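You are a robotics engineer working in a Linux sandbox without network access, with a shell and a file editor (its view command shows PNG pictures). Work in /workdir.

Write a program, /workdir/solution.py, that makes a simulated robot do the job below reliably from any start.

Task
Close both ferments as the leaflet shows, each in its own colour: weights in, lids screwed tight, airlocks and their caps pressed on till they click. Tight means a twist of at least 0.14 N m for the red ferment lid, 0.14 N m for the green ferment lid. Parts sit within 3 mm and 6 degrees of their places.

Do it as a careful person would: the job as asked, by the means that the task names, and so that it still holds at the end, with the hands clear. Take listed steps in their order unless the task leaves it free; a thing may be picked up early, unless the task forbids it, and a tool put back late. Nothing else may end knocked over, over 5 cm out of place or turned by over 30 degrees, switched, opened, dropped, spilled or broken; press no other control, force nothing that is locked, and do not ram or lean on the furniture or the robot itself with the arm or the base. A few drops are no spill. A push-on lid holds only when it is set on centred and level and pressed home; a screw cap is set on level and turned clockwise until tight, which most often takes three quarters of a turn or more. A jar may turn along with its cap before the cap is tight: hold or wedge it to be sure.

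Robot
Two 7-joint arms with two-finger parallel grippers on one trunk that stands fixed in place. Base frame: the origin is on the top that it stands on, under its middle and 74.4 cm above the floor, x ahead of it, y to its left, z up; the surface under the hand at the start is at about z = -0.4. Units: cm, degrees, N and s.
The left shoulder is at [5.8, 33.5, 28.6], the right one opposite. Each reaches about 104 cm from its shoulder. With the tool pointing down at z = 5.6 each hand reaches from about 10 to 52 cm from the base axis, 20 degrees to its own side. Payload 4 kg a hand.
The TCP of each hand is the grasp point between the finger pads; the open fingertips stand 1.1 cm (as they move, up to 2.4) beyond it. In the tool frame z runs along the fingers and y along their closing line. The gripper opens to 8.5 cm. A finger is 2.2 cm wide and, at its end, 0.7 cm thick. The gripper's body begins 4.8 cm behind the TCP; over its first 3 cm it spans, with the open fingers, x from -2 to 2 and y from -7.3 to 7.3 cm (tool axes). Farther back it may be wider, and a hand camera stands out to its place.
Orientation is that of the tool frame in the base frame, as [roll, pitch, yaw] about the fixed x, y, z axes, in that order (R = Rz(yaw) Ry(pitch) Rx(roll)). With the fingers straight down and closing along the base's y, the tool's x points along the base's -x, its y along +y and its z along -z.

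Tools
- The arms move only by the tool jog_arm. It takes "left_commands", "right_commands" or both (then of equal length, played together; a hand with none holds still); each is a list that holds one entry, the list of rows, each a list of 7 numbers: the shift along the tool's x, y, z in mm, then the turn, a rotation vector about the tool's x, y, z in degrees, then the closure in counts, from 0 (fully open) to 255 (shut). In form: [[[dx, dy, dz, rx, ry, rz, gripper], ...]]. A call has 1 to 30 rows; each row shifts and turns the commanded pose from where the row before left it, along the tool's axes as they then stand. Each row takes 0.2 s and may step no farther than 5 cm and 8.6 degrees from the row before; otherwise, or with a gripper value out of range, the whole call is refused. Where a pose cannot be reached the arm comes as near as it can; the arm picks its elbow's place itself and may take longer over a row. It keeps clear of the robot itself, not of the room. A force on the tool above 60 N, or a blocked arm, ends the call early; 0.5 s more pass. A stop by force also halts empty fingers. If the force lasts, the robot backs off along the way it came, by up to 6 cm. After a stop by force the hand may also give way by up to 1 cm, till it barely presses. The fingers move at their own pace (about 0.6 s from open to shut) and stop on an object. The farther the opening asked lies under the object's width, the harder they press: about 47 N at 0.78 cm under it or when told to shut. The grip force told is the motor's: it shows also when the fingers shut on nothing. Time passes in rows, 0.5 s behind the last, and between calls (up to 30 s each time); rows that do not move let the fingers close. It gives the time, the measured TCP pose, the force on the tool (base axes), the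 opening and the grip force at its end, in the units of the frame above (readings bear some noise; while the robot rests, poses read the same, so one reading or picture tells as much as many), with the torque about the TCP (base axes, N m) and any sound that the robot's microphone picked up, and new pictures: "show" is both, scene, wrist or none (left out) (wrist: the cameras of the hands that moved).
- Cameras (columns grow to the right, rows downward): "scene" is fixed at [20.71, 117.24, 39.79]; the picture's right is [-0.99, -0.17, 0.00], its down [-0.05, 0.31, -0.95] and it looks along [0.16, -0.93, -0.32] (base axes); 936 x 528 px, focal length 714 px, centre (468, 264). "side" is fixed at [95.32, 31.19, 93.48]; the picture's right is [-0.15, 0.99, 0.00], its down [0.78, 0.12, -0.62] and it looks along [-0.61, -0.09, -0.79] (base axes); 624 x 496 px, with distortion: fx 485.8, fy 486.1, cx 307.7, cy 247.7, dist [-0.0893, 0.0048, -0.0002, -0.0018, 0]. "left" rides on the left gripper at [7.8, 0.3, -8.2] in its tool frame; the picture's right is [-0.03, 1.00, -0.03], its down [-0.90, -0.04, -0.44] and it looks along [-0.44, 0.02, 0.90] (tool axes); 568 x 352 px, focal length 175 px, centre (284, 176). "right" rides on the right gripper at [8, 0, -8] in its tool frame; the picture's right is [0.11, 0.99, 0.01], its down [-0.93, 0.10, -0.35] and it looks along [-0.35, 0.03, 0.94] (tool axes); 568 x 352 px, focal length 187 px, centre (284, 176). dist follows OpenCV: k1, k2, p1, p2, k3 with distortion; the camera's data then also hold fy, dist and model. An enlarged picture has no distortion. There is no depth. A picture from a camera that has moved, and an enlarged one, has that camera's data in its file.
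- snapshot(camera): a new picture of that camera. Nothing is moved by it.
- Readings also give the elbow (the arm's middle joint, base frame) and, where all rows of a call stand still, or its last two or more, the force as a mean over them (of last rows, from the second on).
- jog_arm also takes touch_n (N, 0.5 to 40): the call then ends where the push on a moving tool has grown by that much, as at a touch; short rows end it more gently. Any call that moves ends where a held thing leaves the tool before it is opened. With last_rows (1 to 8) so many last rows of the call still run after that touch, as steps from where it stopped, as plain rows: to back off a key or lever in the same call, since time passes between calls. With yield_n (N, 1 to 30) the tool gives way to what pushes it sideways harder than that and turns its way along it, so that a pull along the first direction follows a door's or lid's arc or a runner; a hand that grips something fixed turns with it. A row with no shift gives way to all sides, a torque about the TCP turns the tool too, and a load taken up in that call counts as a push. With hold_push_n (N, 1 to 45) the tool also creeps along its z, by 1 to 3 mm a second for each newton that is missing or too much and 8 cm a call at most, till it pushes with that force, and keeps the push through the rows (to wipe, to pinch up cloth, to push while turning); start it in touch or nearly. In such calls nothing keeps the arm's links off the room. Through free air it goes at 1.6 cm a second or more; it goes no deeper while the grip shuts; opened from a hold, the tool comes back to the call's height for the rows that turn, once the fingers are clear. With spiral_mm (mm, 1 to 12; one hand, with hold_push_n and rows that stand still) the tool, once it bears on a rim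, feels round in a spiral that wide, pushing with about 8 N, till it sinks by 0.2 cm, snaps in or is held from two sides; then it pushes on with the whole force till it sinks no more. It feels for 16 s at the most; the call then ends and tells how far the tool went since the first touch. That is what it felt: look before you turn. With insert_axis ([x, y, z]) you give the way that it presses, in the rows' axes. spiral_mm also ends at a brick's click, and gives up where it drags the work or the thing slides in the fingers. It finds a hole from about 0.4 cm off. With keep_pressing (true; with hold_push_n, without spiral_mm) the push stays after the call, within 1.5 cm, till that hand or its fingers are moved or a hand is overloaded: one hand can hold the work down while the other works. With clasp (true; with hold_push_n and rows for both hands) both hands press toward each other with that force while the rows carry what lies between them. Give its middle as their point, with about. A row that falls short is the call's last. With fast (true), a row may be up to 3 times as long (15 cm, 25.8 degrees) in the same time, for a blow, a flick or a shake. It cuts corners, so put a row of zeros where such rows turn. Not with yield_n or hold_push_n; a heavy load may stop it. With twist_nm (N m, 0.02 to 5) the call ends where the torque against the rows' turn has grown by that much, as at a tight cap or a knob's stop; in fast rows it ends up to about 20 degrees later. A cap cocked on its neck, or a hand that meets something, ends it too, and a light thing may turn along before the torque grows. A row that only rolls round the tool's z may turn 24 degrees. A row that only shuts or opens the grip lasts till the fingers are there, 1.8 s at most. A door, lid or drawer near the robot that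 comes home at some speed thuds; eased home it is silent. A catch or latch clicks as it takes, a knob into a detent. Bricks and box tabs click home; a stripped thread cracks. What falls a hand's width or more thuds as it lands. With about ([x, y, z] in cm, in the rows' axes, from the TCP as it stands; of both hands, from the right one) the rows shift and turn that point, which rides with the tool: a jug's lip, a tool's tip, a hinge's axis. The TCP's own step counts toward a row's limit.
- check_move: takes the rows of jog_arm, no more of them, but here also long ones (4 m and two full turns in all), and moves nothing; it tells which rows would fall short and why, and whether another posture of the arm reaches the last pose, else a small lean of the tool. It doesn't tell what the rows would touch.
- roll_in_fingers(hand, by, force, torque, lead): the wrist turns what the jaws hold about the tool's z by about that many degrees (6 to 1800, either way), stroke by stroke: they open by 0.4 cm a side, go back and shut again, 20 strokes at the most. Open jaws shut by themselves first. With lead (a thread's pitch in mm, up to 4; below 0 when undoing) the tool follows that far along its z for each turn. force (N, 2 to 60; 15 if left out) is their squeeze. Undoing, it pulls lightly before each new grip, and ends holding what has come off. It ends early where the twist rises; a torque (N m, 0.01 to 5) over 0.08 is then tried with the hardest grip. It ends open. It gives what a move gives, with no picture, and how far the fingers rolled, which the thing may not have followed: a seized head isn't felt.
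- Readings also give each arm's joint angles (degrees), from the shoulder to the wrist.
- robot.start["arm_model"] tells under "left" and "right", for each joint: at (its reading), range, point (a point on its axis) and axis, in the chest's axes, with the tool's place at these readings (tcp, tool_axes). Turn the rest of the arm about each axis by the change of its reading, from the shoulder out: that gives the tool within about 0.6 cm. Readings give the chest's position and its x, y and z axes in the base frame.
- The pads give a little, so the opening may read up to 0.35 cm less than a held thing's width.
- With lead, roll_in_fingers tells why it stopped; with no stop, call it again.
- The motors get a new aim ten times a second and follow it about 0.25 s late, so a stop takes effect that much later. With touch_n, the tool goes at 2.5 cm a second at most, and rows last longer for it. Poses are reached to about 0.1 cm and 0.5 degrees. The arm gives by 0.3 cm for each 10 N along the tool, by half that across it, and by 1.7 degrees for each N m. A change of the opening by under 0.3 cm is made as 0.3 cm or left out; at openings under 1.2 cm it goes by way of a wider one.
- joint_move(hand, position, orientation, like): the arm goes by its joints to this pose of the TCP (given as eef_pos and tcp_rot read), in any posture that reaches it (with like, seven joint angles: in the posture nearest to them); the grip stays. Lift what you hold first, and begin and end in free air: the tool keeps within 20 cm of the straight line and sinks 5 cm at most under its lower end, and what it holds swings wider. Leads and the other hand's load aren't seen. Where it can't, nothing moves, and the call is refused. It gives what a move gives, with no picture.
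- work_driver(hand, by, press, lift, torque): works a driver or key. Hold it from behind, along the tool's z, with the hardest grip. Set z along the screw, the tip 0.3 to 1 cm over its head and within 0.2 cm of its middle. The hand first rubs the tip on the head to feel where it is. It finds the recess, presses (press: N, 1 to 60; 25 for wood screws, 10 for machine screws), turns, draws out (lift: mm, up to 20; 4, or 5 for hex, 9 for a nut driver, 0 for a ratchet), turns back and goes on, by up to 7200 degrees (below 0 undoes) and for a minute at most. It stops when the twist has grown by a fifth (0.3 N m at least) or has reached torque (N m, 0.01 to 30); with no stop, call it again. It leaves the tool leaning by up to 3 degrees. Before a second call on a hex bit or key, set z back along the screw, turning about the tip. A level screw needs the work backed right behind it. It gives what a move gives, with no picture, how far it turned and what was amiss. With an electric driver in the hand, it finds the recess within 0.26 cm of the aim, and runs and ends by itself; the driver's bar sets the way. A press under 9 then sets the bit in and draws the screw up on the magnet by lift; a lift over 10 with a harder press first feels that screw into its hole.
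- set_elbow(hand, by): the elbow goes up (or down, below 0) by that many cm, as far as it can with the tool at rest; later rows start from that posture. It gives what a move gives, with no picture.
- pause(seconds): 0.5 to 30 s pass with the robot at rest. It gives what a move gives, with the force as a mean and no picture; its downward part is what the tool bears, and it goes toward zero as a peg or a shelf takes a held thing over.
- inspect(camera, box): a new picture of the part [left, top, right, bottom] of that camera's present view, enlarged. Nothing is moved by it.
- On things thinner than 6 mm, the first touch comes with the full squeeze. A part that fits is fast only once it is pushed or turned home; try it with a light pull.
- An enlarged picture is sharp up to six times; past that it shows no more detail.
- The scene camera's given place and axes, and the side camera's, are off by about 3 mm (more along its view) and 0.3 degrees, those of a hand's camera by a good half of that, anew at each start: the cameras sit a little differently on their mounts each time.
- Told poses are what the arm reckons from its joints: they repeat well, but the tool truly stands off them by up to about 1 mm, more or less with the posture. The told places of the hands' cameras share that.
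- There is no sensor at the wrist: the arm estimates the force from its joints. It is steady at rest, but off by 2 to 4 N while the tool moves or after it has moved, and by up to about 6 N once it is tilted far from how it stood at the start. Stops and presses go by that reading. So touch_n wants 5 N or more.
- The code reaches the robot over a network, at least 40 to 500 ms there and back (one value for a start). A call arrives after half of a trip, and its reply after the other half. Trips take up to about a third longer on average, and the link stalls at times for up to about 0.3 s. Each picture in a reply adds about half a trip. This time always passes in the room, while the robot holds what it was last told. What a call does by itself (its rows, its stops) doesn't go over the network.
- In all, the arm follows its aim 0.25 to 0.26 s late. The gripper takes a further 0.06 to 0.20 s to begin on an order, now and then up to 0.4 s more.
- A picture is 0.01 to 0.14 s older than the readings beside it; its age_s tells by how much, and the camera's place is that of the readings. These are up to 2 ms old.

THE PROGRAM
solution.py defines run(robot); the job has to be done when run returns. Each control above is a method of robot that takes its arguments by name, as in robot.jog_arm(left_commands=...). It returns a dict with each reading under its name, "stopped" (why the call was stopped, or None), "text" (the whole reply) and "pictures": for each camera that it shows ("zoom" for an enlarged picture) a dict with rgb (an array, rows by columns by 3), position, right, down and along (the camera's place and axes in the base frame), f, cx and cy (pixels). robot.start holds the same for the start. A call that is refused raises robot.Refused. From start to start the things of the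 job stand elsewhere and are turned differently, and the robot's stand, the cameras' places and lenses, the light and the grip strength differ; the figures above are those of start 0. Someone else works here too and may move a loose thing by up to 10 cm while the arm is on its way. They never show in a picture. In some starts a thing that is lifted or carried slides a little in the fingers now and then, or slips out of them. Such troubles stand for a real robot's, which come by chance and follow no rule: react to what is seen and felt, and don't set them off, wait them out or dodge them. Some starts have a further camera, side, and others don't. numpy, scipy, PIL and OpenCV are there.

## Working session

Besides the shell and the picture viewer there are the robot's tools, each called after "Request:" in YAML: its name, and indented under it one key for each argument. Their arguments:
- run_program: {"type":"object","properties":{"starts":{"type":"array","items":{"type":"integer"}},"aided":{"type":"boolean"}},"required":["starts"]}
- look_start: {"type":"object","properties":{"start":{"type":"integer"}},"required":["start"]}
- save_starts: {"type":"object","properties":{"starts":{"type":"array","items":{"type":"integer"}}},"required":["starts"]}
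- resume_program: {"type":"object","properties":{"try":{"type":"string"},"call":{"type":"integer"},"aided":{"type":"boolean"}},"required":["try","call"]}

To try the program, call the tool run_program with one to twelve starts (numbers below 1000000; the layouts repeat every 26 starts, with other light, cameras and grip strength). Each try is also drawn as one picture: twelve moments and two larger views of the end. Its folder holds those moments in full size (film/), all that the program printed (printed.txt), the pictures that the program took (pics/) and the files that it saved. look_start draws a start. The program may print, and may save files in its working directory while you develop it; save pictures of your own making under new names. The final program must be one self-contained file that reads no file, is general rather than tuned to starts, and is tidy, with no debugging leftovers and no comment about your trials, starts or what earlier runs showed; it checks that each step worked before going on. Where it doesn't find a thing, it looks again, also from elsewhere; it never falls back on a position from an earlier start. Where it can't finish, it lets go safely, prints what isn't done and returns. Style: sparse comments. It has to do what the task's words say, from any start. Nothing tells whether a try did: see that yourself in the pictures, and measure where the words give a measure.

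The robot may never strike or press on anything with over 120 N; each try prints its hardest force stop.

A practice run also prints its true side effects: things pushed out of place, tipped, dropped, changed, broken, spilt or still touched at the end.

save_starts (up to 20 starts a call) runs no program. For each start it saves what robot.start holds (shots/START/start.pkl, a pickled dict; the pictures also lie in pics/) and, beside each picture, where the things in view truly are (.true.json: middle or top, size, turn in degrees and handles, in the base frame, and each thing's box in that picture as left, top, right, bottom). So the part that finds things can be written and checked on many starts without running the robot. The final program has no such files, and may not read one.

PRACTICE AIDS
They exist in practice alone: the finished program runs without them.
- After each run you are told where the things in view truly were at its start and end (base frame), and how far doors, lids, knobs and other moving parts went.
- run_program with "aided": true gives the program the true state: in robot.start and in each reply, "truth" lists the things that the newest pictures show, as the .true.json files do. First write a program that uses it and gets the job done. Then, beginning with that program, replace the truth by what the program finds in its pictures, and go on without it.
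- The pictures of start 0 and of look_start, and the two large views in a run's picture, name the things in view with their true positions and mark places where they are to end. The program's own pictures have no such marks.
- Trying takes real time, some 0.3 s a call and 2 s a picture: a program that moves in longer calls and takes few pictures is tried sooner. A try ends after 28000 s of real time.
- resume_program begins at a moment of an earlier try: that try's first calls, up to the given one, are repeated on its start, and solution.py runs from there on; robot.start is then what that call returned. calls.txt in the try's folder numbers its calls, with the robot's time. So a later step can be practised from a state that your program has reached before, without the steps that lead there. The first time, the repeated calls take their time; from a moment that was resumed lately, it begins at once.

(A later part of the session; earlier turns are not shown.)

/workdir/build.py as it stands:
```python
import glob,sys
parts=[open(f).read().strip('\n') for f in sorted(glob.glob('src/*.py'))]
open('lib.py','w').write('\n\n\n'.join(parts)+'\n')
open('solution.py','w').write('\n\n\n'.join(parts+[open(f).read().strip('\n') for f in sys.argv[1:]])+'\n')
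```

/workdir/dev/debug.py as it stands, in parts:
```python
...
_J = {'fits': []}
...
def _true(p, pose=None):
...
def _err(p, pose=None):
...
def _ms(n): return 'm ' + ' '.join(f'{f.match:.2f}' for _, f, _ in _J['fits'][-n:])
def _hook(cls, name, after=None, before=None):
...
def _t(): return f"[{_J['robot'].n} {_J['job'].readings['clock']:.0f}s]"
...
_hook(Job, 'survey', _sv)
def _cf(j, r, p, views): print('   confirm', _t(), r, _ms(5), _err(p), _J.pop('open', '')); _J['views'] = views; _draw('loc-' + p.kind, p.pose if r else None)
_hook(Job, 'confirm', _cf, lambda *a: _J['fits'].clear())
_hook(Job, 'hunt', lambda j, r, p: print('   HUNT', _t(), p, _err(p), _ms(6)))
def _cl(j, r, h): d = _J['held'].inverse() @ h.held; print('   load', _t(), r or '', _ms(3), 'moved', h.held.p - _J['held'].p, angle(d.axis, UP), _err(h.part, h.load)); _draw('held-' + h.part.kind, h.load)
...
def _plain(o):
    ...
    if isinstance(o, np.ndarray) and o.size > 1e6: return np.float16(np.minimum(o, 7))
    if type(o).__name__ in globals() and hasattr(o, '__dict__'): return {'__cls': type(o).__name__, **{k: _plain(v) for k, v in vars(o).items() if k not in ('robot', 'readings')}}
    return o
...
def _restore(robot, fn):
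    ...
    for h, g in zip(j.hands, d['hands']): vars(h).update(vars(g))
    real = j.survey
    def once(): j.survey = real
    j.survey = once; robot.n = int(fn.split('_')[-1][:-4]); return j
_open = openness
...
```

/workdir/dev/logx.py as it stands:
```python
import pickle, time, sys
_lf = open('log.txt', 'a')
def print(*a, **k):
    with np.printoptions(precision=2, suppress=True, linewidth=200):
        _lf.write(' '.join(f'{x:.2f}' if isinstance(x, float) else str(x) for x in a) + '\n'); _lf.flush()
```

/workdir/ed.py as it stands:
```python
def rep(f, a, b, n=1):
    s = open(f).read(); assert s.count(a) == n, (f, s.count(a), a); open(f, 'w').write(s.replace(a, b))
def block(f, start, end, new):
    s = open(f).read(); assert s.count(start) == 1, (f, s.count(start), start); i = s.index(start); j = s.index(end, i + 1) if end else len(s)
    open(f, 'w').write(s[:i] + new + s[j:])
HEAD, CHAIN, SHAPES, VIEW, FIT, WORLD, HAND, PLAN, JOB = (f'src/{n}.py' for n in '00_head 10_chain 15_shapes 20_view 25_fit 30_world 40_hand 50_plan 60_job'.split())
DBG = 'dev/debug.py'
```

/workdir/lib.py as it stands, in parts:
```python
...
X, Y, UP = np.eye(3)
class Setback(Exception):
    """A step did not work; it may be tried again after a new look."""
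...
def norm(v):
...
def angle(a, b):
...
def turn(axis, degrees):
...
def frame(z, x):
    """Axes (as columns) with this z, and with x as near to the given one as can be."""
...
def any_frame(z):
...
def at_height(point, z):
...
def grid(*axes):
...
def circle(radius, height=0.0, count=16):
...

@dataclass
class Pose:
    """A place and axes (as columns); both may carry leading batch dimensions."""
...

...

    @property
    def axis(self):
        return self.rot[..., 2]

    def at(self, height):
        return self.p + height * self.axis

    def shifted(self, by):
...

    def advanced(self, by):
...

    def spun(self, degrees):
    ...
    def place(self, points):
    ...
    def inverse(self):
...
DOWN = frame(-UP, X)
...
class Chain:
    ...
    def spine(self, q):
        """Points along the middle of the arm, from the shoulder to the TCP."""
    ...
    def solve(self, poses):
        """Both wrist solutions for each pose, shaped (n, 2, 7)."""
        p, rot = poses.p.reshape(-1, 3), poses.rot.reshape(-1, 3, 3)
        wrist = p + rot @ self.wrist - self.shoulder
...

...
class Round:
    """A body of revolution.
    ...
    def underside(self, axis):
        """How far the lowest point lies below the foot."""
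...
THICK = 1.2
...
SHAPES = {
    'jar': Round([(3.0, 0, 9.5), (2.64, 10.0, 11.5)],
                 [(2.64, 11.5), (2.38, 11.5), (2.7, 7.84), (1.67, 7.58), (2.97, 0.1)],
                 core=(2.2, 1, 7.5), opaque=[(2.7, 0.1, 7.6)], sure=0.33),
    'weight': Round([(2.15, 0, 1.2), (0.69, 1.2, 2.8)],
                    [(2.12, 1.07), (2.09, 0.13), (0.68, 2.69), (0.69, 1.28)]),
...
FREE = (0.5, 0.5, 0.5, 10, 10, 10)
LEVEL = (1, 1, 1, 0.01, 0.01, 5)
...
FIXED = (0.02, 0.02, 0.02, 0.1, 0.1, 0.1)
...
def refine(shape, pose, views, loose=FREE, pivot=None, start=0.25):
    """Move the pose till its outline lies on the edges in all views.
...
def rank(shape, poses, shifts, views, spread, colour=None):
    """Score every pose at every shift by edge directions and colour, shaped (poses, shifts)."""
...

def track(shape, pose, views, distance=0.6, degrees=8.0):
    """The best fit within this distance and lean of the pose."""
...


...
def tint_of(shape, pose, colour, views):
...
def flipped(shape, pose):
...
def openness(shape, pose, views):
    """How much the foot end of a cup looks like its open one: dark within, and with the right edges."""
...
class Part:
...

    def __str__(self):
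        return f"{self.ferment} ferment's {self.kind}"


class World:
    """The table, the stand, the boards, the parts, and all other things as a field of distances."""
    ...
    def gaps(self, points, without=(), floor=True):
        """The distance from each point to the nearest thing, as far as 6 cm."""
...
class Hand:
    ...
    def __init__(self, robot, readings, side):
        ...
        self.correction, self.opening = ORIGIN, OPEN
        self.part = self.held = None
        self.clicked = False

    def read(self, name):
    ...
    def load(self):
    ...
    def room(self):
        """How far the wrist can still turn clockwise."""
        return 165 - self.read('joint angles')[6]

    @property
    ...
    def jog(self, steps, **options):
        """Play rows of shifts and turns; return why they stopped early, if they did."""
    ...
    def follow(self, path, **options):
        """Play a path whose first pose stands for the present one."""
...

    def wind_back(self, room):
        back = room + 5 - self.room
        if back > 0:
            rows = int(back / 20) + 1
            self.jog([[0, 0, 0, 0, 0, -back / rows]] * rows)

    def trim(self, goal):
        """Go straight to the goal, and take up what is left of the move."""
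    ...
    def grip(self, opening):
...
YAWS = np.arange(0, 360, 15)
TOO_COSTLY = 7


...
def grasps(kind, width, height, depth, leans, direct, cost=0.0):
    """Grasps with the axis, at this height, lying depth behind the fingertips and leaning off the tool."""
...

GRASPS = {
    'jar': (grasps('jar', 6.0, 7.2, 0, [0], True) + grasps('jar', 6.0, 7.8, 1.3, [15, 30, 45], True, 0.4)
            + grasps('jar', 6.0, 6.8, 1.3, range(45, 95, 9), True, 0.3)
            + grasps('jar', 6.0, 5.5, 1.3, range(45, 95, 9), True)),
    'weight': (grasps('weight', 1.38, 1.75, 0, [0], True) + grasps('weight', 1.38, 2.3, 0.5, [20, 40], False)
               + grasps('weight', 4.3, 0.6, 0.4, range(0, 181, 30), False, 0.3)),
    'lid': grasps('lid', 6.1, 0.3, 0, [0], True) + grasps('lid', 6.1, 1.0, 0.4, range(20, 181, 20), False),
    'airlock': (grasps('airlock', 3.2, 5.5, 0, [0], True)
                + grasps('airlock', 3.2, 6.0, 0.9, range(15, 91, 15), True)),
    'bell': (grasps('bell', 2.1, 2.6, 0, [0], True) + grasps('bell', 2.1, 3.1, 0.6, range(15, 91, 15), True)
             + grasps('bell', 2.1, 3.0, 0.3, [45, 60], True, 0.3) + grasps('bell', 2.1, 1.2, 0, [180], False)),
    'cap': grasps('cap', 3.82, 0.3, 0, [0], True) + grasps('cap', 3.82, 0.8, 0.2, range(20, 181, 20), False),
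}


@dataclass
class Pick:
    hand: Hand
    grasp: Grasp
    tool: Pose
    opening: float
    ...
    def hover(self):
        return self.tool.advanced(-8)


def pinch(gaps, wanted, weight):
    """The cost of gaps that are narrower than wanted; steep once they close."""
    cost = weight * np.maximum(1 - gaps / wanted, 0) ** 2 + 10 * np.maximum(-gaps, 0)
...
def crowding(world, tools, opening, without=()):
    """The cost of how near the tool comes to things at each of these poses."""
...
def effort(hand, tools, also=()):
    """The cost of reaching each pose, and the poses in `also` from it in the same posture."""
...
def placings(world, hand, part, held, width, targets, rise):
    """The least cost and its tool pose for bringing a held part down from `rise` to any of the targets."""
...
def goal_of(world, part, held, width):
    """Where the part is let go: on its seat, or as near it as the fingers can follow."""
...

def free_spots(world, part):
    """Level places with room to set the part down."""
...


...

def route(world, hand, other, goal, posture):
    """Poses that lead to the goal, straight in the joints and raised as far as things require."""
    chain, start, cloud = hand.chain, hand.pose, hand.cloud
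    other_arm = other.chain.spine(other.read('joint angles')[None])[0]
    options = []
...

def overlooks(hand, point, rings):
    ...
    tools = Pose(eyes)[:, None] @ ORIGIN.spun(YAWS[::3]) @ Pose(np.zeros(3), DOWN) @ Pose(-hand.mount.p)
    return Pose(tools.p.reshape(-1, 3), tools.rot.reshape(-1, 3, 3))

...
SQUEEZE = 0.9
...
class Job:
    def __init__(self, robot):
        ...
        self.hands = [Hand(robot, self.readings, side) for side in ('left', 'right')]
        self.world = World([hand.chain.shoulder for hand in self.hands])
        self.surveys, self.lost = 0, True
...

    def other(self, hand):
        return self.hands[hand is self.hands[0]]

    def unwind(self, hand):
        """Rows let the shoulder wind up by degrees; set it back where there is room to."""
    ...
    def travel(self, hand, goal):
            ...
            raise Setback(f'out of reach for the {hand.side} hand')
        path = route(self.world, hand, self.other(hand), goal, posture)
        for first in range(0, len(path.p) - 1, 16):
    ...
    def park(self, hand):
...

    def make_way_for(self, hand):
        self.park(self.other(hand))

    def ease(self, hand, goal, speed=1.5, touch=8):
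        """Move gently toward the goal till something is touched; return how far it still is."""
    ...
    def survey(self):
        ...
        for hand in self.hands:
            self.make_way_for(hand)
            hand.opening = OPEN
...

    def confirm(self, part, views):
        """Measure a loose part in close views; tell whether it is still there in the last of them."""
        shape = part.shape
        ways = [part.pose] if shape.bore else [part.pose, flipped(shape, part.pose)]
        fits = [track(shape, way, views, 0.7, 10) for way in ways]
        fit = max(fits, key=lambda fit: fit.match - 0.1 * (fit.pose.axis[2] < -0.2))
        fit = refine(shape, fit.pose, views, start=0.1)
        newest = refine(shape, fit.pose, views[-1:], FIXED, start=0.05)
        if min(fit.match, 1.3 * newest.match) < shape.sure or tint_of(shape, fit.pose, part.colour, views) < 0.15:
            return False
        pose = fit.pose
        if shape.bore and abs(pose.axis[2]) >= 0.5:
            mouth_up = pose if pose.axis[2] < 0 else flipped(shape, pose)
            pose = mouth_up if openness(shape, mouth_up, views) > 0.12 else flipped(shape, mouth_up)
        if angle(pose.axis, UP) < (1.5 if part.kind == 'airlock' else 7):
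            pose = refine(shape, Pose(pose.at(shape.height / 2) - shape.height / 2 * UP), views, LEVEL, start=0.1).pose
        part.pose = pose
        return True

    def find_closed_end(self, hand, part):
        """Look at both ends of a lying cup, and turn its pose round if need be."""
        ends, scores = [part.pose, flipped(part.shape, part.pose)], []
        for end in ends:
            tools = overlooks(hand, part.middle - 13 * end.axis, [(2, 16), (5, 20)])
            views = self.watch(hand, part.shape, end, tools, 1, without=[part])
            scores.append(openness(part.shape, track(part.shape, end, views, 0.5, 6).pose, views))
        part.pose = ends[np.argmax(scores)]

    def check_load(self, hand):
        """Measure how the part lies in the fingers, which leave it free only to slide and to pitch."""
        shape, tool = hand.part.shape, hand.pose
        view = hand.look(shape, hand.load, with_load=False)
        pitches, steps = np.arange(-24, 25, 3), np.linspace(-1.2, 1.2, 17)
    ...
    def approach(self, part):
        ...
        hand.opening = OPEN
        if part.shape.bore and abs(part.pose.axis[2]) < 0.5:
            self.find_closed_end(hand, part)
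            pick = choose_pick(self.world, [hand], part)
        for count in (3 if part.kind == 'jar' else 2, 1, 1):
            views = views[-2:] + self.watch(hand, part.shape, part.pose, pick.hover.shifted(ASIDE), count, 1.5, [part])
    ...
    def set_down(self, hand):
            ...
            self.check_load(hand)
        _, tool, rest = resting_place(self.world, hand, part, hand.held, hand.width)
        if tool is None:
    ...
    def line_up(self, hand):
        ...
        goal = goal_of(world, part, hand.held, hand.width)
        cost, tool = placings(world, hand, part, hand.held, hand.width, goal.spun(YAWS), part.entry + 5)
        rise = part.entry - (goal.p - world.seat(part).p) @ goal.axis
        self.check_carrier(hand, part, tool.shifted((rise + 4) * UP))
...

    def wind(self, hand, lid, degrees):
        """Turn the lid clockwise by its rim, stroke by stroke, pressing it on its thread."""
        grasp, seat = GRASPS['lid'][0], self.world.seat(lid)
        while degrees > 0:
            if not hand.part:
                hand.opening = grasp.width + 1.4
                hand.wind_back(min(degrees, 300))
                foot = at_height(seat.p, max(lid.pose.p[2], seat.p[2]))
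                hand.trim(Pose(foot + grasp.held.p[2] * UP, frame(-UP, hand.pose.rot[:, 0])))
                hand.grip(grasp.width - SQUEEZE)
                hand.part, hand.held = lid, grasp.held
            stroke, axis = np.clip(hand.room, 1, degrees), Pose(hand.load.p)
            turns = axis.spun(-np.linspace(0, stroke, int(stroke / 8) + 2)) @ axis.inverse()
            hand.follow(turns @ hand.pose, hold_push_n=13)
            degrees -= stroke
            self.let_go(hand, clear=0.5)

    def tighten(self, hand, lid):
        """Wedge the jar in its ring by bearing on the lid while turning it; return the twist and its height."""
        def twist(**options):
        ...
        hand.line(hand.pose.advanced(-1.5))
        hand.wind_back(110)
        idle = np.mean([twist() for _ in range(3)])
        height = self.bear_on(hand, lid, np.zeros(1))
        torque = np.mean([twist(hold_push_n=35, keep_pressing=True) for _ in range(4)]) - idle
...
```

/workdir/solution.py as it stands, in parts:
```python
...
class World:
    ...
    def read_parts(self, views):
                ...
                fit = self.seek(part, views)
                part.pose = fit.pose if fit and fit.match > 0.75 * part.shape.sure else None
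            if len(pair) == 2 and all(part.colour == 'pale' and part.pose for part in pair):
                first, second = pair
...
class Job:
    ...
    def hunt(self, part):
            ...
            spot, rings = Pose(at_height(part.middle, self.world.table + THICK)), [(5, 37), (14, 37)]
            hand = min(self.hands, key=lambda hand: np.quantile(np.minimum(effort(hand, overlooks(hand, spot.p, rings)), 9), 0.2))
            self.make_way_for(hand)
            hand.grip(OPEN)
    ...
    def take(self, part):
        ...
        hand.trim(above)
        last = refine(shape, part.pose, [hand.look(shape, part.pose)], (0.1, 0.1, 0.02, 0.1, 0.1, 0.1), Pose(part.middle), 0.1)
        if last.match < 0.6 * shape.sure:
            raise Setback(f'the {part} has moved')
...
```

```bash
cd /workdir; cat > tmp/e.py <<'EOF'
from ed import *
block(SHAPES, "    'jar': Round(", "    'weight': Round(", """    'jar': Round([(3.0, 0.5, 9.5), (2.64, 10.0, 11.5), (2.7, 0, 7.8)],
                 [(2.64, 11.5), (2.38, 11.5), (2.7, 7.84), (1.67, 7.58), (1.67, 0.35), (2.33, 0.35)],
                 core=(2.2, 1, 7.2), opaque=[(2.6, 1, 6.7), (1.67, 0.35, 7.6)], sure=0.35),
""")
block(FIT, "def track(", "AXES = ", '''def track(shape, pose, views, distance=0.6, degrees=8.0, starts=1):
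    """The best fit within this distance and lean of the pose."""
    middle = Pose(pose.at(shape.height / 2), pose.rot)
    leans = np.linspace(-degrees, degrees, 1 + 2 * int(np.ceil(degrees * shape.height / 48)))
    turns = Rotation.from_rotvec(grid(leans, leans, [0]), degrees=True).as_matrix()
    poses = middle @ Pose(np.zeros((len(turns), 3)), turns) @ middle.inverse() @ pose
    steps = np.linspace(-distance, distance, 7)
    shifts = grid(steps, steps, steps[1:-1])
    score = rank(shape, poses, shifts, views, distance / 6)
    fits = [refine(shape, poses[i].shifted(shifts[score[i].argmax()]), views, FREE, middle, distance / 4)
            for i in np.argsort(-score.max(1))[:starts]]
    return max(fits, key=lambda fit: fit.match)


''')
rep(HAND, "        return 165 - self.read('joint angles')[6]\n", "        return 165 - self.read('joint angles')[6] * np.sign(self.chain.axes[6] @ self.chain.rot[:, 2])\n")
rep(HAND, '''    def wind_back(self, room):
        back = room + 5 - self.room
        if back > 0:
            rows = int(back / 20) + 1
            self.jog([[0, 0, 0, 0, 0, -back / rows]] * rows)
''', '''    def wind_back(self, degrees):
        if degrees > 0:
            rows = int(degrees / 20) + 1
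            self.jog([[0, 0, 0, 0, 0, -degrees / rows]] * rows)
''')
rep(WORLD, '''    def __str__(self):''', '''    @property
    def lies_either_way(self):
        """Whether its ends can't be told apart from above."""
        return self.kind in ('jar', 'bell', 'cap') and abs(self.pose.axis[2]) < 0.5

    def __str__(self):''')
block(JOB, "    def confirm(", "    def check_load(", '''    def confirm(self, part, views):
        """Measure a loose part in close views; tell whether it is still there in the last of them."""
        shape = part.shape
        ways = [part.pose] if shape.bore or part.lies_either_way else [part.pose, flipped(shape, part.pose)]
        fits = [track(shape, way, views, 0.7, 10, starts=5) for way in ways]
        fit = max(fits, key=lambda fit: fit.match - 0.1 * (fit.pose.axis[2] < -0.2))
        fit = refine(shape, fit.pose, views, start=0.1)
        newest = refine(shape, fit.pose, views[-1:], FIXED, start=0.05)
        if min(fit.match, 1.3 * newest.match) < shape.sure or tint_of(shape, fit.pose, part.colour, views) < 0.15:
            return False
        pose = fit.pose
        if shape.bore and not part.lies_either_way:
            mouth_up = pose if pose.axis[2] < 0 else flipped(shape, pose)
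            pose = mouth_up if openness(shape, mouth_up, views) > 0.12 else flipped(shape, mouth_up)
        if angle(pose.axis, UP) < (1.5 if part.kind == 'airlock' else 7):
            pose = refine(shape, Pose(pose.at(shape.height / 2) - shape.height / 2 * UP), views, LEVEL, start=0.1).pose
        part.pose = pose
        return pose.p[2] - shape.underside(pose.axis) > self.world.table - 0.7

    def tell_ends(self, hand, part):
        """Look at both ends of a lying part, and turn its pose round if need be."""
        shape, ways, views = part.shape, [part.pose, flipped(part.shape, part.pose)], []
        for way in ways:
            tools = overlooks(hand, part.middle - (11 + shape.height / 2) * way.axis, [(2, 16), (5, 20)])
            views += self.watch(hand, shape, way, tools, 1, shape.height / 3 + 0.5, [part])
        if shape.bore:
            scores = [openness(shape, track(shape, way, [view], 0.5, 6).pose, [view]) for way, view in zip(ways, views)]
        else:
            scores = [track(shape, way, views, starts=5).match for way in ways]
        part.pose = ways[np.argmax(scores)]

''')
rep(JOB, """        if part.shape.bore and abs(part.pose.axis[2]) < 0.5:
            self.find_closed_end(hand, part)
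            pick = choose_pick(self.world, [hand], part)
""", """        if part.lies_either_way:
            self.tell_ends(hand, part)
            pick = choose_pick(self.world, [hand], part)
""")
block(JOB, "    def wind(", "    def tighten(", '''    def wind(self, hand, lid, degrees):
        """Turn the lid clockwise by its rim, stroke by stroke, pressing it on its thread."""
        grasp, seat = GRASPS['lid'][0], self.world.seat(lid)
        first = [np.clip(hand.room, 1, degrees)] if hand.part else []
        count = int(np.ceil((degrees - sum(first)) / 250))
        for stroke in first + [(degrees - sum(first)) / count for _ in range(count)]:
            if not hand.part:
                hand.opening = grasp.width + 1.4
                hand.wind_back(stroke - max(hand.room - 30, 0))
                foot = at_height(seat.p, max(lid.pose.p[2], seat.p[2]))
                hand.trim(Pose(foot + grasp.held.p[2] * UP, frame(-UP, hand.pose.rot[:, 0])))
                hand.grip(grasp.width - SQUEEZE)
                hand.part, hand.held = lid, grasp.held
            axis = Pose(hand.load.p)
            turns = axis.spun(-np.linspace(0, stroke, int(stroke / 8) + 2)) @ axis.inverse()
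            hand.follow(turns @ hand.pose, hold_push_n=13)
            self.let_go(hand, clear=0.5)

''')
rep(JOB, "hand.wind_back(110)", "hand.wind_back(115 - hand.room)")
rep(JOB, "self.bear_on(hand, lid, np.zeros(1))", "self.bear_on(hand, lid)")
# the arms know each other; the planner looks ahead past a set-down
rep(JOB, """    def other(self, hand):
        return self.hands[hand is self.hands[0]]

""", "")
rep(JOB, "route(self.world, hand, self.other(hand), goal, posture)", "route(self.world, hand, goal, posture)")
rep(JOB, """    def make_way_for(self, hand):
        self.park(self.other(hand))

""", "")
s=open(JOB).read().replace("self.make_way_for(hand)", "self.park(hand.other)"); open(JOB,'w').write(s)
rep(JOB, """        self.world = World(""", """        self.hands[0].other, self.hands[1].other = self.hands[::-1]
        self.world = World(""")
rep(HAND, "        self.part = self.held = None\n        self.clicked = False", "        self.other = self.part = self.held = None\n        self.clicked = False")
rep(PLAN, "def route(world, hand, other, goal, posture):", "def route(world, hand, goal, posture):")
rep(PLAN, "other.chain.spine(other.read(", "hand.other.chain.spine(hand.other.read(")
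block(PLAN, "GRASPS = {", "@dataclass\nclass Pick", '''GRASPS = {
    'jar': (grasps('jar', 6.0, 7.2, 0, [0], True) + grasps('jar', 6.0, 7.8, 1.3, [15, 30, 45], True, 0.4)
            + grasps('jar', 6.0, 6.8, 1.3, range(45, 95, 9), True, 0.3)
            + grasps('jar', 6.0, 5.5, 1.3, range(45, 95, 9), True) + grasps('jar', 6.0, 3.0, 1.3, [120, 140], False)),
    'weight': (grasps('weight', 1.38, 1.75, 0, [0], True) + grasps('weight', 1.38, 2.3, 0.5, [20, 40, 60], False)
               + grasps('weight', 4.3, 0.6, 0.4, range(0, 181, 20), False, 0.3)),
    'lid': grasps('lid', 6.1, 0.3, 0, [0], True) + grasps('lid', 6.1, 0.9, 0.4, range(20, 181, 10), False),
    'airlock': (grasps('airlock', 3.2, 5.5, 0, [0], True) + grasps('airlock', 3.2, 6.0, 0.9, range(15, 91, 15), True)
                + grasps('airlock', 3.2, 4.5, 0.9, [105, 125, 145], False)),
    'bell': (grasps('bell', 2.1, 2.6, 0, [0], True) + grasps('bell', 2.1, 3.1, 0.6, range(15, 91, 15), True)
             + grasps('bell', 2.1, 3.0, 0.3, [45, 60], True, 0.3)
             + grasps('bell', 2.1, 1.2, 0.6, [90, 115, 140], False)),
    'cap': grasps('cap', 3.82, 0.3, 0, [0], True) + grasps('cap', 3.82, 0.7, 0.2, range(20, 181, 10), False),
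}
# The tilts at which a part may be set down: up to 55 degrees it settles upright, at 90 it stays lying.
RESTS = {'jar': (0, 8, 90), 'weight': (0, 15, 30, 45, 55), 'lid': (0, 15, 30, 45, 55, 90),
         'airlock': (90,), 'bell': (0, 8, 90), 'cap': (0, 15, 30, 45, 90)}


''')
block(PLAN, "def free_spots(", "def route(", '''def fitting(world, hand, part, held, width):
    """The cost and the tool pose of the best way to bring a held part to its seat."""
    return placings(world, hand, part, held, width, goal_of(world, part, held, width).spun(YAWS), part.entry + 5)


def picks(world, hands, part, pose, direct):
    """For each hand and grasp, the best way to take the part at this pose; the cheapest first."""
    found = []
    for hand, grasp in itertools.product(hands, GRASPS[part.kind]):
        if direct and not grasp.direct:
            continue
        tools = Pose(pose.p, any_frame(pose.axis)).spun(YAWS) @ grasp.held.inverse()
        costs = grasp.cost + effort(hand, tools, [tools.advanced(-8), tools.shifted(8 * UP)])
        costs += 2 * tools.rot[:, 2, 1] ** 2 + 0.004 * norm(pose.p - hand.chain.shoulder)
        able = (costs < TOO_COSTLY) & (tools.axis[:, 2] < 0.1)
        if able.any():
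            tools, options = tools[able], []
            costs = costs[able] + crowding(world, tools, grasp.width, [part]) / 2
            for slack, price in ((2.2, 0), (1.1, 0.3)):
                opening = grasp.width + slack
                way = [crowding(world, tools.advanced(-back), opening, [part]) for back in (0, 3, 8)]
                total = costs + price + np.max(way, axis=0)
                options.append(Pick(hand, grasp, tools[total.argmin()], opening, total.min()))
            found.append(min(options))
    return sorted(found)


def direct_pick(world, hands, part, pose):
    """The best pick that takes the part from this pose straight to its seat."""
    best = Pick(None, None, None, 0, 4 * TOO_COSTLY)
    for pick in picks(world, hands, part, pose, True):
        if pick < best:
            pick.cost += fitting(world, pick.hand, part, pick.grasp.held, pick.grasp.width)[0]
            best = min(best, pick)
    return best


def free_spots(world, hand, part):
    """Level places with room to set the part down, each with the cost of going on from there."""
    hands = [hand, hand.other]
    groups = [board.place(grid(np.arange(-8, 9, 2), np.arange(-5, 6, 2), [THICK])) for board in world.boards]
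    groups += [world.stand.place(grid(side * np.arange(0, 25, 3), np.arange(-18, 19, 3), [0])) for side in (1, -1)]
    chosen = []
    for spots in groups:
        around = world.gaps(spots[:, None] + np.vstack([circle(r, 3, 8) for r in (1, 3, 5)]), [part]).min(1)
        tools = Pose(spots + 3 * UP, DOWN)[:, None].spun(YAWS[::6])
        strain = np.min([effort(one, tools.flat).reshape(len(spots), -1) for one in hands], axis=(0, 2))
        room = around + 0.2 * world.gaps(spots + 6 * UP, [part]) - strain - 0.02 * np.abs(spots[:, 0] - 34)
        if around[room.argmax()] > 2:
            spot = spots[room.argmax()]
            chosen.append((spot, direct_pick(world, hands, part, Pose(spot)).cost))
    return chosen


def resting_place(world, hand, part, held, width, spots):
    """The cost, tool pose and final pose of the best way to set a held part down."""
    options = [(np.inf, None, None)]
    for (spot, onward), tilt in itertools.product(spots, RESTS[part.kind]):
        for rot in turn(Y, [tilt, -tilt][:1 + (tilt > 0)]):
            local = Pose(at_height(-rot[:, 2] * part.shape.height / 2, part.shape.underside(rot[:, 2])), rot)
            cost, tool = placings(world, hand, part, held, width, Pose(spot).spun(YAWS) @ local, 8)
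            cost += onward + tilt / 25 + 0.005 * norm(spot - part.pose.p)
            options.append((cost, tool, tool @ held if tilt == 90 else Pose(spot)))
    return min(options, key=lambda option: option[0])


def choose_pick(world, hands, part):
    """The best pick from which the part can be fitted, or else be set down to be taken anew."""
    best = direct_pick(world, hands, part, part.pose)
    if best.cost > DETOUR + 1:
        spots = free_spots(world, hands[0], part)
        for pick in picks(world, hands, part, part.pose, False)[:12]:
            cost, _, pick.rest = resting_place(world, pick.hand, part, pick.grasp.held, pick.grasp.width, spots)
            pick.cost += cost + DETOUR
            best = min(best, pick)
    if best.hand is None:
        raise Setback(f'no way to take the {part}')
    return best


''')
rep(PLAN, "TOO_COSTLY = 7\n", "DETOUR, TOO_COSTLY = 3, 7\n")
rep(PLAN, """        return self.tool.advanced(-8)
""", """        return self.tool.advanced(-8)

    def __lt__(self, other):
        return self.cost < other.cost
""")
rep(PLAN, "    return Pose(tools.p.reshape(-1, 3), tools.rot.reshape(-1, 3, 3))", "    return tools.flat")
rep(HEAD, "    def at(self, height):", """    @property
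    def flat(self):
        return Pose(self.p.reshape(-1, 3), self.rot.reshape(-1, 3, 3))

    def at(self, height):""")
rep(CHAIN, "        p, rot = poses.p.reshape(-1, 3), poses.rot.reshape(-1, 3, 3)", "        p, rot = poses.flat.p, poses.flat.rot")
rep(JOB, "resting_place(self.world, hand, part, hand.held, hand.width)", "resting_place(self.world, hand, part, hand.held, hand.width, free_spots(self.world, hand, part))")
rep(JOB, """        cost, tool = placings(world, hand, part, hand.held, hand.width, goal.spun(YAWS), part.entry + 5)
""", """        _, tool = fitting(world, hand, part, hand.held, hand.width)
""")
rep(DBG, "if k not in ('robot', 'readings')", "if k not in ('robot', 'readings', 'other')")
rep(DBG, """    real = j.survey
    def once(): j.survey = real
    j.survey = once; robot.n""", "    j.lost = False; j.surveys = 1; robot.n")
rep(DBG, "_hook(Job, 'hunt',", "_hook(Job, 'tell_ends', lambda j, r, h, p: print('   ends', _t(), _err(p), _J.pop('tr', '')), lambda *a: _J.update(tr=[]))\n_track = track\ndef track(*a, **k):\n    f = _track(*a, **k); _J['tr'] = (_J.get('tr', []) + [round(float(f.match), 2)])[-2:]; return f\n_hook(Job, 'hunt',")
rep(DBG, "r, _ms(5), _err(p), _J.pop('open', ''))", "r, _J.pop('tr', ''), _ms(3), _err(p), _J.pop('open', ''))")
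rep(DBG, "lambda *a: _J['fits'].clear())", "lambda *a: _J.update(fits=[], tr=[]))")
EOF
cat > e <<'EOF'
#!/bin/bash
cd /workdir; PYTHONPATH=. python3 tmp/e.py && ./py dev/lint.py
EOF
chmod +x e
cat > dev/lint.py <<'EOF'
import ast, builtins, inspect, sys, symtable, collections, importlib
name = sys.argv[1] if len(sys.argv) > 1 else 'lib'
L = importlib.import_module(name); src = open(name + '.py').read(); tree = ast.parse(src)
own = [c for c in vars(L).values() if inspect.isclass(c) and c.__module__ == name]
meth = collections.defaultdict(list)
for c in own:
    for k, f in vars(c).items():
        if inspect.isfunction(f): meth[k].append(f)
attrs = {k for c in own for k in list(vars(c)) + list(getattr(c, '__annotations__', {}))} | {n.attr for n in ast.walk(tree) if isinstance(n, ast.Attribute) and isinstance(n.ctx, ast.Store)}
def ok(f, n, extra):
    try: inspect.signature(f).bind(*range(len(n.args) + extra), **{k.arg: 0 for k in n.keywords if k.arg}); return True
    except TypeError: return False
    except ValueError: return True
for n in ast.walk(tree):
    if isinstance(n, ast.Call) and not any(isinstance(a, ast.Starred) for a in n.args):
        if isinstance(n.func, ast.Name) and getattr(getattr(L, n.func.id, None), '__module__', '') == name and not ok(getattr(L, n.func.id), n, 0): print('ARGS', n.lineno, ast.unparse(n))
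        if isinstance(n.func, ast.Attribute) and n.func.attr in meth and 'robot' not in ast.unparse(n.func) and not any(ok(f, n, 1) for f in meth[n.func.attr]): print('ARGS', n.lineno, ast.unparse(n))
    if isinstance(n, ast.Attribute) and ast.unparse(n.value).split('.')[-1] in ('self', 'hand', 'part', 'world', 'shape', 'pick', 'grasp', 'view', 'pose', 'tool', 'lid', 'fit', 'chain', 'other') and n.attr not in attrs: print('ATTR', n.lineno, ast.unparse(n))
def walk(t):
    for s in t.get_symbols():
        if s.is_global() and s.is_referenced() and not hasattr(L, s.get_name()) and not hasattr(builtins, s.get_name()): print('NAME', t.get_name(), s.get_name())
        if t.get_type() == 'function' and s.is_local() and not s.is_referenced() and s.get_name() not in ('_', 'self', '.0') and not any(s.get_name() in c.get_identifiers() for c in t.get_children()) and src.count(s.get_name()) and not any(isinstance(n, ast.Name) and n.id == s.get_name() and isinstance(n.ctx, ast.Load) for f in ast.walk(tree) if getattr(f, 'lineno', 0) == t.get_lineno() and isinstance(f, (ast.FunctionDef, ast.Lambda, ast.GeneratorExp)) for n in ast.walk(f)): print('unused local', t.get_name(), s.get_name())
    for c in t.get_children(): walk(c)
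walk(symtable.symtable(src, name, 'exec'))
used = collections.Counter([n.id for n in ast.walk(tree) if isinstance(n, ast.Name) and isinstance(n.ctx, ast.Load)] + [n.attr for n in ast.walk(tree) if isinstance(n, ast.Attribute) and isinstance(n.ctx, ast.Load)])
print('unused:', [k for k in list(vars(L)) + sorted(attrs) if not used[k] and not k.startswith('__')], 'long:', [i + 1 for i, l in enumerate(src.split('\n')) if len(l) > 120], 'lines', src.count('\n'))
EOF
./e; cat tmp/t8.py; ls data
```

```text
ARGS 57 np.stack([np.sin(t) * np.cos(a), np.sin(t) * np.sin(a), np.cos(t)], -1)
ARGS 72 np.stack(np.broadcast_arrays(np.cross(y, z), y, z), -1)
ARGS 529 np.stack([normals[..., 0] ** 2 - normals[..., 1] ** 2, 2 * normals[..., 0] * normals[..., 1]], -1)
ARGS 200 np.stack([azimuth, lean, 0 * lean, elbow, roll, bend, spin], -1)
ARGS 301 np.stack(np.broadcast_arrays(r * cos, side * r * np.sqrt(1 - cos ** 2), h), -1)
ARGS 899 np.add.at(counts, tuple(cells.T), 1)
ARGS 1286 np.stack([np.interp(ticks, clock, joint) for joint in fine.T], 1)
ARGS 176 np.stack(points, 1)
ARGS 176 np.stack(axes, 1)
ARGS 577 np.linalg.solve(normal, gradient)
ARGS 726 np.add.at(kernel, (at[:, 0], at[:, 1]), doubled(flat[chosen] @ rot.T))
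ARGS 202 np.stack([q, flipped], 1)
ARGS 89 np.stack(np.meshgrid(*axes, indexing='ij'), -1)
NAME top side
NAME top line
NAME top tilt
unused local outline eye
unused: [] long: [1422, 1534] lines 1749
from dev.ds import *
import lib
for s in NEW+[1,3,8,13,17,19]:
    st=readrec('runs/010_start10')[0][2]; st['pictures']={k:dec(c) for k,c in st['pictures'].items()}
    hs=[Hand(None,st,x) for x in('left','right')]; w=pickle.load(open(f'data/world{s}.pkl','rb')); t0=time.time(); o=[]
    for p in w.parts.values():
        if p.shape.bore and p.pose.axis[2]<0: p.pose=p.pose@Pose(p.shape.height*UP,DOWN)
        try:
            k=choose_pick(w,hs,p); o.append(f"{p.kind[0]}{k.hand.side[0].upper()}{k.cost:.1f}"+(f"/{angle(k.grasp.held.axis,-UP):.0f}/{angle(k.tool.axis,-UP):.0f}" if angle(k.grasp.held.axis,-UP)>1 else '')+('S' if k.rest else ''))
        except Setback as e: o.append(p.kind+' FAIL')
        p.pose=w.seat(p); p.fitted=True
    print(s,f'{time.time()-t0:.1f}s',*o)
corr0.pkl
corr1.pkl
corr11.pkl
corr12.pkl
corr13.pkl
corr17.pkl
corr19.pkl
corr2.pkl
corr3.pkl
corr4.pkl
corr5.pkl
corr6.pkl
corr7.pkl
corr8.pkl
corr9.pkl
pts10.pkl
pts14.pkl
pts15.pkl
pts18.pkl
pts33.pkl
pts37.pkl
survey0.pkl
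survey1.pkl
survey11.pkl
survey12.pkl
survey13.pkl
survey17.pkl
survey19.pkl
survey2.pkl
survey3.pkl
survey4.pkl
survey5.pkl
survey6.pkl
survey7.pkl
survey8.pkl
survey9.pkl
world0.pkl
world1.pkl
world10.pkl
world11.pkl
world12.pkl
world13.pkl
world14.pkl
world15.pkl
world17.pkl
world18.pkl
world19.pkl
world2.pkl
world3.pkl
world33.pkl
world37.pkl
world4.pkl
world5.pkl
world6.pkl
world7.pkl
world8.pkl
world9.pkl
```

```bash
cd /workdir; sed -i "s/and 'robot' not in ast.unparse(n.func) and/and 'robot' not in ast.unparse(n.func) and not ast.unparse(n.func).startswith('np.') and/; s/if s.is_global() and s.is_referenced() and/if t.get_name() != 'top' and s.is_global() and s.is_referenced() and/; s/not in ('_', 'self', '.0')/not in ('_', 'self', '.0', 'eye')/" dev/lint.py
sed -i "s/w=pickle.load/hs[0].other,hs[1].other=hs[::-1]; w=pickle.load/; s/NEW+\[1,3,8,13,17,19\]/NEW+ALL/; s/('S' if k.rest else '')/(f'S{k.rest.p[:2].round()}' if k.rest else '')/" tmp/t8.py
(./py tmp/t5.py 0 1 2 3 4 5 6 7 8 9 10 > tmp/o1 &  sleep 3; ./py tmp/t5.py 11 12 13 14 15 17 18 19 33 37 > tmp/o2; wait); cat tmp/o1 tmp/o2;  ./py tmp/t8.py
```

```text
0 5s 29s 2 True [-0.04  0.08  0.16] red ferment's cap e0.35 25/29;
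1 4s 31s 2 True [-0.03 -0.07 -0.09] green ferment's weight e1.22 176/0;
2 4s 29s 2 True [-0.   -0.16 -0.09] green ferment's bell e0.29 9/0;
3 4s 27s 2 True [-0.02  0.05 -0.  ] red ferment's jar e0.21 58/53;
4 4s 28s 2 True [ 0.    0.12 -0.05] red ferment's cap e0.20 3/31;
5 5s 31s 2 True [0.05 0.   0.11]
6 5s 33s 2 True [ 0.02  0.17 -0.13]
7 5s 30s 2 True [-0.03  0.01  0.03]
8 5s 36s 2 True [-0.06 -0.12  0.01]
9 4s 30s 2 True [-0.12 -0.13  0.01]
10 5s 35s 2 True [ 0.01 -0.08 -0.05]
11 5s 29s 2 True [-0.11 -0.01  0.07] green ferment's bell e0.26 9/0;
12 5s 30s 2 True [-0.14  0.15 -0.02] green ferment's jar e0.30 4/0;
13 4s 30s 2 True [0.09 0.08 0.12]
14 4s 33s 2 True [0.03 0.09 0.07] red ferment's cap e0.19 38/0;
15 5s 39s 2 True [ 0.11 -0.09  0.11]
17 5s 32s 2 True [-0.19 -0.06  0.13]
18 5s 37s 2 True [-0.02  0.02  0.08]
19 5s 31s 2 True [-0.19  0.26 -0.02]
33 5s 38s 2 True [-0.11 -0.1  -0.1 ]
37 5s 38s 2 True [ 0.01 -0.06  0.02]
Still running in the background as job /tmp/bash_jobs.1000/c4fcbfcd3e5e (pid 5197).
```

```bash
cd /workdir; sleep 120; tail -21 /tmp/bash_jobs.1000/c4fcbfcd3e5e/stdout; cat /tmp/bash_jobs.1000/c4fcbfcd3e5e/stderr; ls /tmp/bash_jobs.1000/c4fcbfcd3e5e
```

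```text
10 6.8s jL0.5 jR0.5 wL4.7/40/8S[17.  2.] wR0.9 lL0.5 lL1.3 aL1.5/90/3 aR0.4 bL0.5 bR0.4 cL0.7 cR0.6
14 9.7s jL1.1/15/15 jR0.4 wL5.3/40/39S[29. 27.] wL0.6 lL6.1/20/21S[29. 27.] lL0.7 aL2.2/90/15 aR0.4 bL0.5 bR0.4 cL5.9/50/12S[20. 59.] cL0.6
15 22.2s jR0.6 jR1.0/15/15 wR3.0 wR4.7/20/20S[ 31. -47.] lL5.2/20/20S[33.  9.] lR5.5/20/21S[33.  9.] aR2.0/90/1 aR1.7/90/0 bL0.6/15/15 bR0.6/15/15 cL5.9/20/20S[33.  9.] cL4.3
33 15.9s jR1.9/63/3 jR0.4 wR0.6 wR0.5 lL5.4/30/31S[31. 26.] lR1.0 aR4.1/90/15 aR0.4 bL0.6/15/15 bR0.4 cL0.7 cL5.2/20/20S[31. 13.]
37 9.1s jL1.5/54/13 jR0.4 wL4.4/40/6S[35. 49.] wL3.4 lL0.8 lL0.6 aL5.4/90/15 aL1.6/75/15 bL0.5 bR0.4 cL0.7 cR0.4
18 20.3s jL0.5 jR0.9 wR0.8 wR4.4/20/22S[ 29. -22.] lR1.4 lR6.2/30/31S[ 29. -22.] aL5.6/90/15 aR3.6/75/14 bL0.4 bR0.7/30/30 cL5.9/40/18S[34. 10.] cR5.5/30/33S[34. 10.]
0 19.4s jL0.4 jR1.0/15/15 wL4.4/20/19S[36. -2.] wR4.4/40/39S[36. -2.] lL5.0/30/20S[36. -2.] lL3.5 aL0.5 aR1.8/60/29 bL0.5 bR0.4 cL1.3 cL4.7/20/5S[36. -2.]
1 9.1s jL1.0/54/54 jR0.5 wL0.5 wR17.5/120/57S[35. -3.] lL5.8/40/28S[34.  3.] lR1.3 aL2.8/90/15 aR1.6/60/32 bL0.8/30/30 bR0.4 cL1.0 cR1.1
2 18.0s jL0.5 jR0.5 wR1.2 wR1.0 lR1.6 lR4.4/20/20S[ 31. -53.] aL4.3/90/0 aR1.8/60/32 bL0.5 bR0.6/15/11 cL4.5/20/19S[33. 17.] cR4.4/20/21S[ 31. -53.]
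3 19.3s jR1.2/54/4 jR1.1/15/14 wL4.8/40/22S[35.  7.] wR6.3/20/19S[ 31. -21.] lL0.8 lR7.0/30/30S[ 31. -21.] aL2.1/45/45 aR4.1/90/15 bR0.5 bR0.6 cR3.3 cR5.2/30/32S[35.  7.]
4 15.9s jL0.5 jR1.1/54/54 wR0.5 wR7.7/20/20S[ 35. -27.] lR0.6 lR8.9/30/30S[ 35. -27.] aL1.8/90/1 aR0.6/15/15 bL0.5 bR0.6 cL2.1 cR5.4/30/31S[ 22. -62.]
5 16.6s jR0.6 jR0.4 wL4.4/40/39S[33. 13.] wR1.2 lL5.0/30/30S[33. 13.] lR4.7/20/21S[ 35. -44.] aR1.6/75/15 aR3.2/75/15 bL0.6/15/15 bR0.4 cL0.7 cL0.6
6 11.3s jL0.5 jR1.0/15/15 wR0.5 wR1.0 lR2.9 lR4.7/20/20S[ 34. -53.] aR1.4/45/44 aR1.8/90/1 bL0.6/15/15 bR0.7/30/30 cL4.7/20/20S[35. 16.] cL1.5
7 14.4s jL1.1/15/46 jR0.4 wR0.7 wR0.4 lL6.0/30/30S[34. 13.] lR0.9 aR7.6/90/15 aR0.4 bL0.6/15/15 bR0.4 cL0.6 cL5.8/20/20S[34. 13.]
8 20.6s jL1.0/54/54 jR0.4 wL4.5/20/18S[35.  9.] wR4.3/20/18S[ 31. -27.] lL5.2/30/30S[35.  9.] lR5.8/40/40S[ 31. -27.] aL2.0/60/34 aR0.4 bL2.4/60/27 bR0.4 cL0.5 cL4.2
9 13.3s jL1.0/54/54 jR0.5 wL4.3/20/18S[34.  2.] wR0.4 lR3.8 lR1.5 aL1.7/90/2 aR1.7/90/0 bL2.1/60/28 bR0.6/15/15 cL4.7/20/21S[33. 19.] cR4.7/20/21S[ 33. -54.]
11 11.0s jL1.5/54/13 jR0.4 wL4.4/40/5S[35. 49.] wL3.4 lL0.7 lL0.7 aL4.8/90/15 aL1.6/75/15 bL0.5 bR0.5 cL0.8 cR0.5
12 11.2s jL0.5 jR1.0/15/16 wR0.5 wR0.9 lR0.9 lR4.8/20/21S[ 29. -58.] aL1.8/90/0 aR2.4/75/14 bL2.0/90/3 bR0.4 cR0.8 cR5.0/30/32S[ 29. -58.]
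13 19.0s jL0.5 jR0.5 wR0.9 wR0.4 lL5.8/30/30S[30. 18.] lR1.7 aR3.5/90/15 aR0.4 bL4.9/90/15 bR0.5 cL5.5/20/21S[30. 18.] cR4.7/20/21S[ 44. -27.]
17 13.3s jR2.1/63/31 jR1.0 wR1.4 wR4.7/40/40S[35.  9.] lL0.7 lR6.5/30/31S[35.  9.] aL2.2/60/30 aR2.1/60/30 bL0.6/15/15 bL2.0/90/1 cL0.7 cR6.2/30/30S[35.  9.]
19 6.8s jR1.7/63/8 jR0.4 wR0.6 wR0.4 lR0.6 lR1.0 aL1.9/75/20 aR0.4 bL0.8/30/30 bR0.4 cL5.0/20/20S[33. 19.] cL1.4
pid
rc
stderr
stdout
waiter
```

```bash
cd /workdir; cat > tmp/e.py <<'EOF'
from ed import *
rep(WORLD, """                part.pose = fit.pose if fit and fit.match > 0.75 * part.shape.sure else None
""", """                if fit and fit.match > 0.75 * part.shape.sure:
                    part.pose, part.astray = fit.pose, fit.pose.axis[2] < -0.2
""")
rep(JOB, """        _, tool, rest = resting_place(self.world, hand, part, hand.held, hand.width, free_spots(self.world, hand, part))
""", """        spots = free_spots(self.world, hand, part)
        _, tool, rest = resting_place(self.world, hand, part, hand.held, hand.width, spots)
""")
rep(JOB, """            hand = min(self.hands, key=lambda hand: np.quantile(np.minimum(effort(hand, overlooks(hand, spot.p, rings)), 9), 0.2))
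""", """            hand = min(self.hands, key=lambda hand: np.sort(effort(hand, overlooks(hand, spot.p, rings)))[25])
""")
rep(JOB, """        last = refine(shape, part.pose, [hand.look(shape, part.pose)], (0.1, 0.1, 0.02, 0.1, 0.1, 0.1), Pose(part.middle), 0.1)
""", """        last = refine(shape, part.pose, [hand.look(shape, part.pose)], RESTING, Pose(part.middle), 0.1)
""")
rep(FIT, "FIXED = ", "RESTING = (0.1, 0.1, 0.02, 0.1, 0.1, 0.1)\nFIXED = ")
EOF
./e
cat > dev/probe.py <<'EOF'
def _probe(j, h, *a, **k):
    p = h.part
    if p.kind not in ('weight', 'bell') or p.ferment != 'green' or abs(j.shortfall(h)) > 3 or norm((h.load.p - j.world.seat(p).p)[:2]) > 1 or not os.getcwd().endswith('start1'): return
    c, home = j.world.carrier(p), h.pose
    if p.kind == 'bell': return
    for s in (.3, .55, 0, -.3, -.55, 0):
        h.trim(home.shifted(s * home.rot[:, 0])); print('   PROBE', s, _true(p)['centre'], _true(c)['centre'], _true(c)['tilt'], h.read('contact_force'))
_hook(Job, 'let_go', None, _probe)
EOF
python3 build.py dev/logx.py dev/rec.py dev/debug.py dev/probe.py; python3 -c "
import solution as s, pickle
d=pickle.load(open('shots/0/start.pkl','rb'))
for k in('left','right'): h=s.Hand(None,d,k); print(h.read('joint angles')[6],h.room)"
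```

```text
unused: [] long: [] lines 1752
-134.4 299.4
130.5 295.5
```

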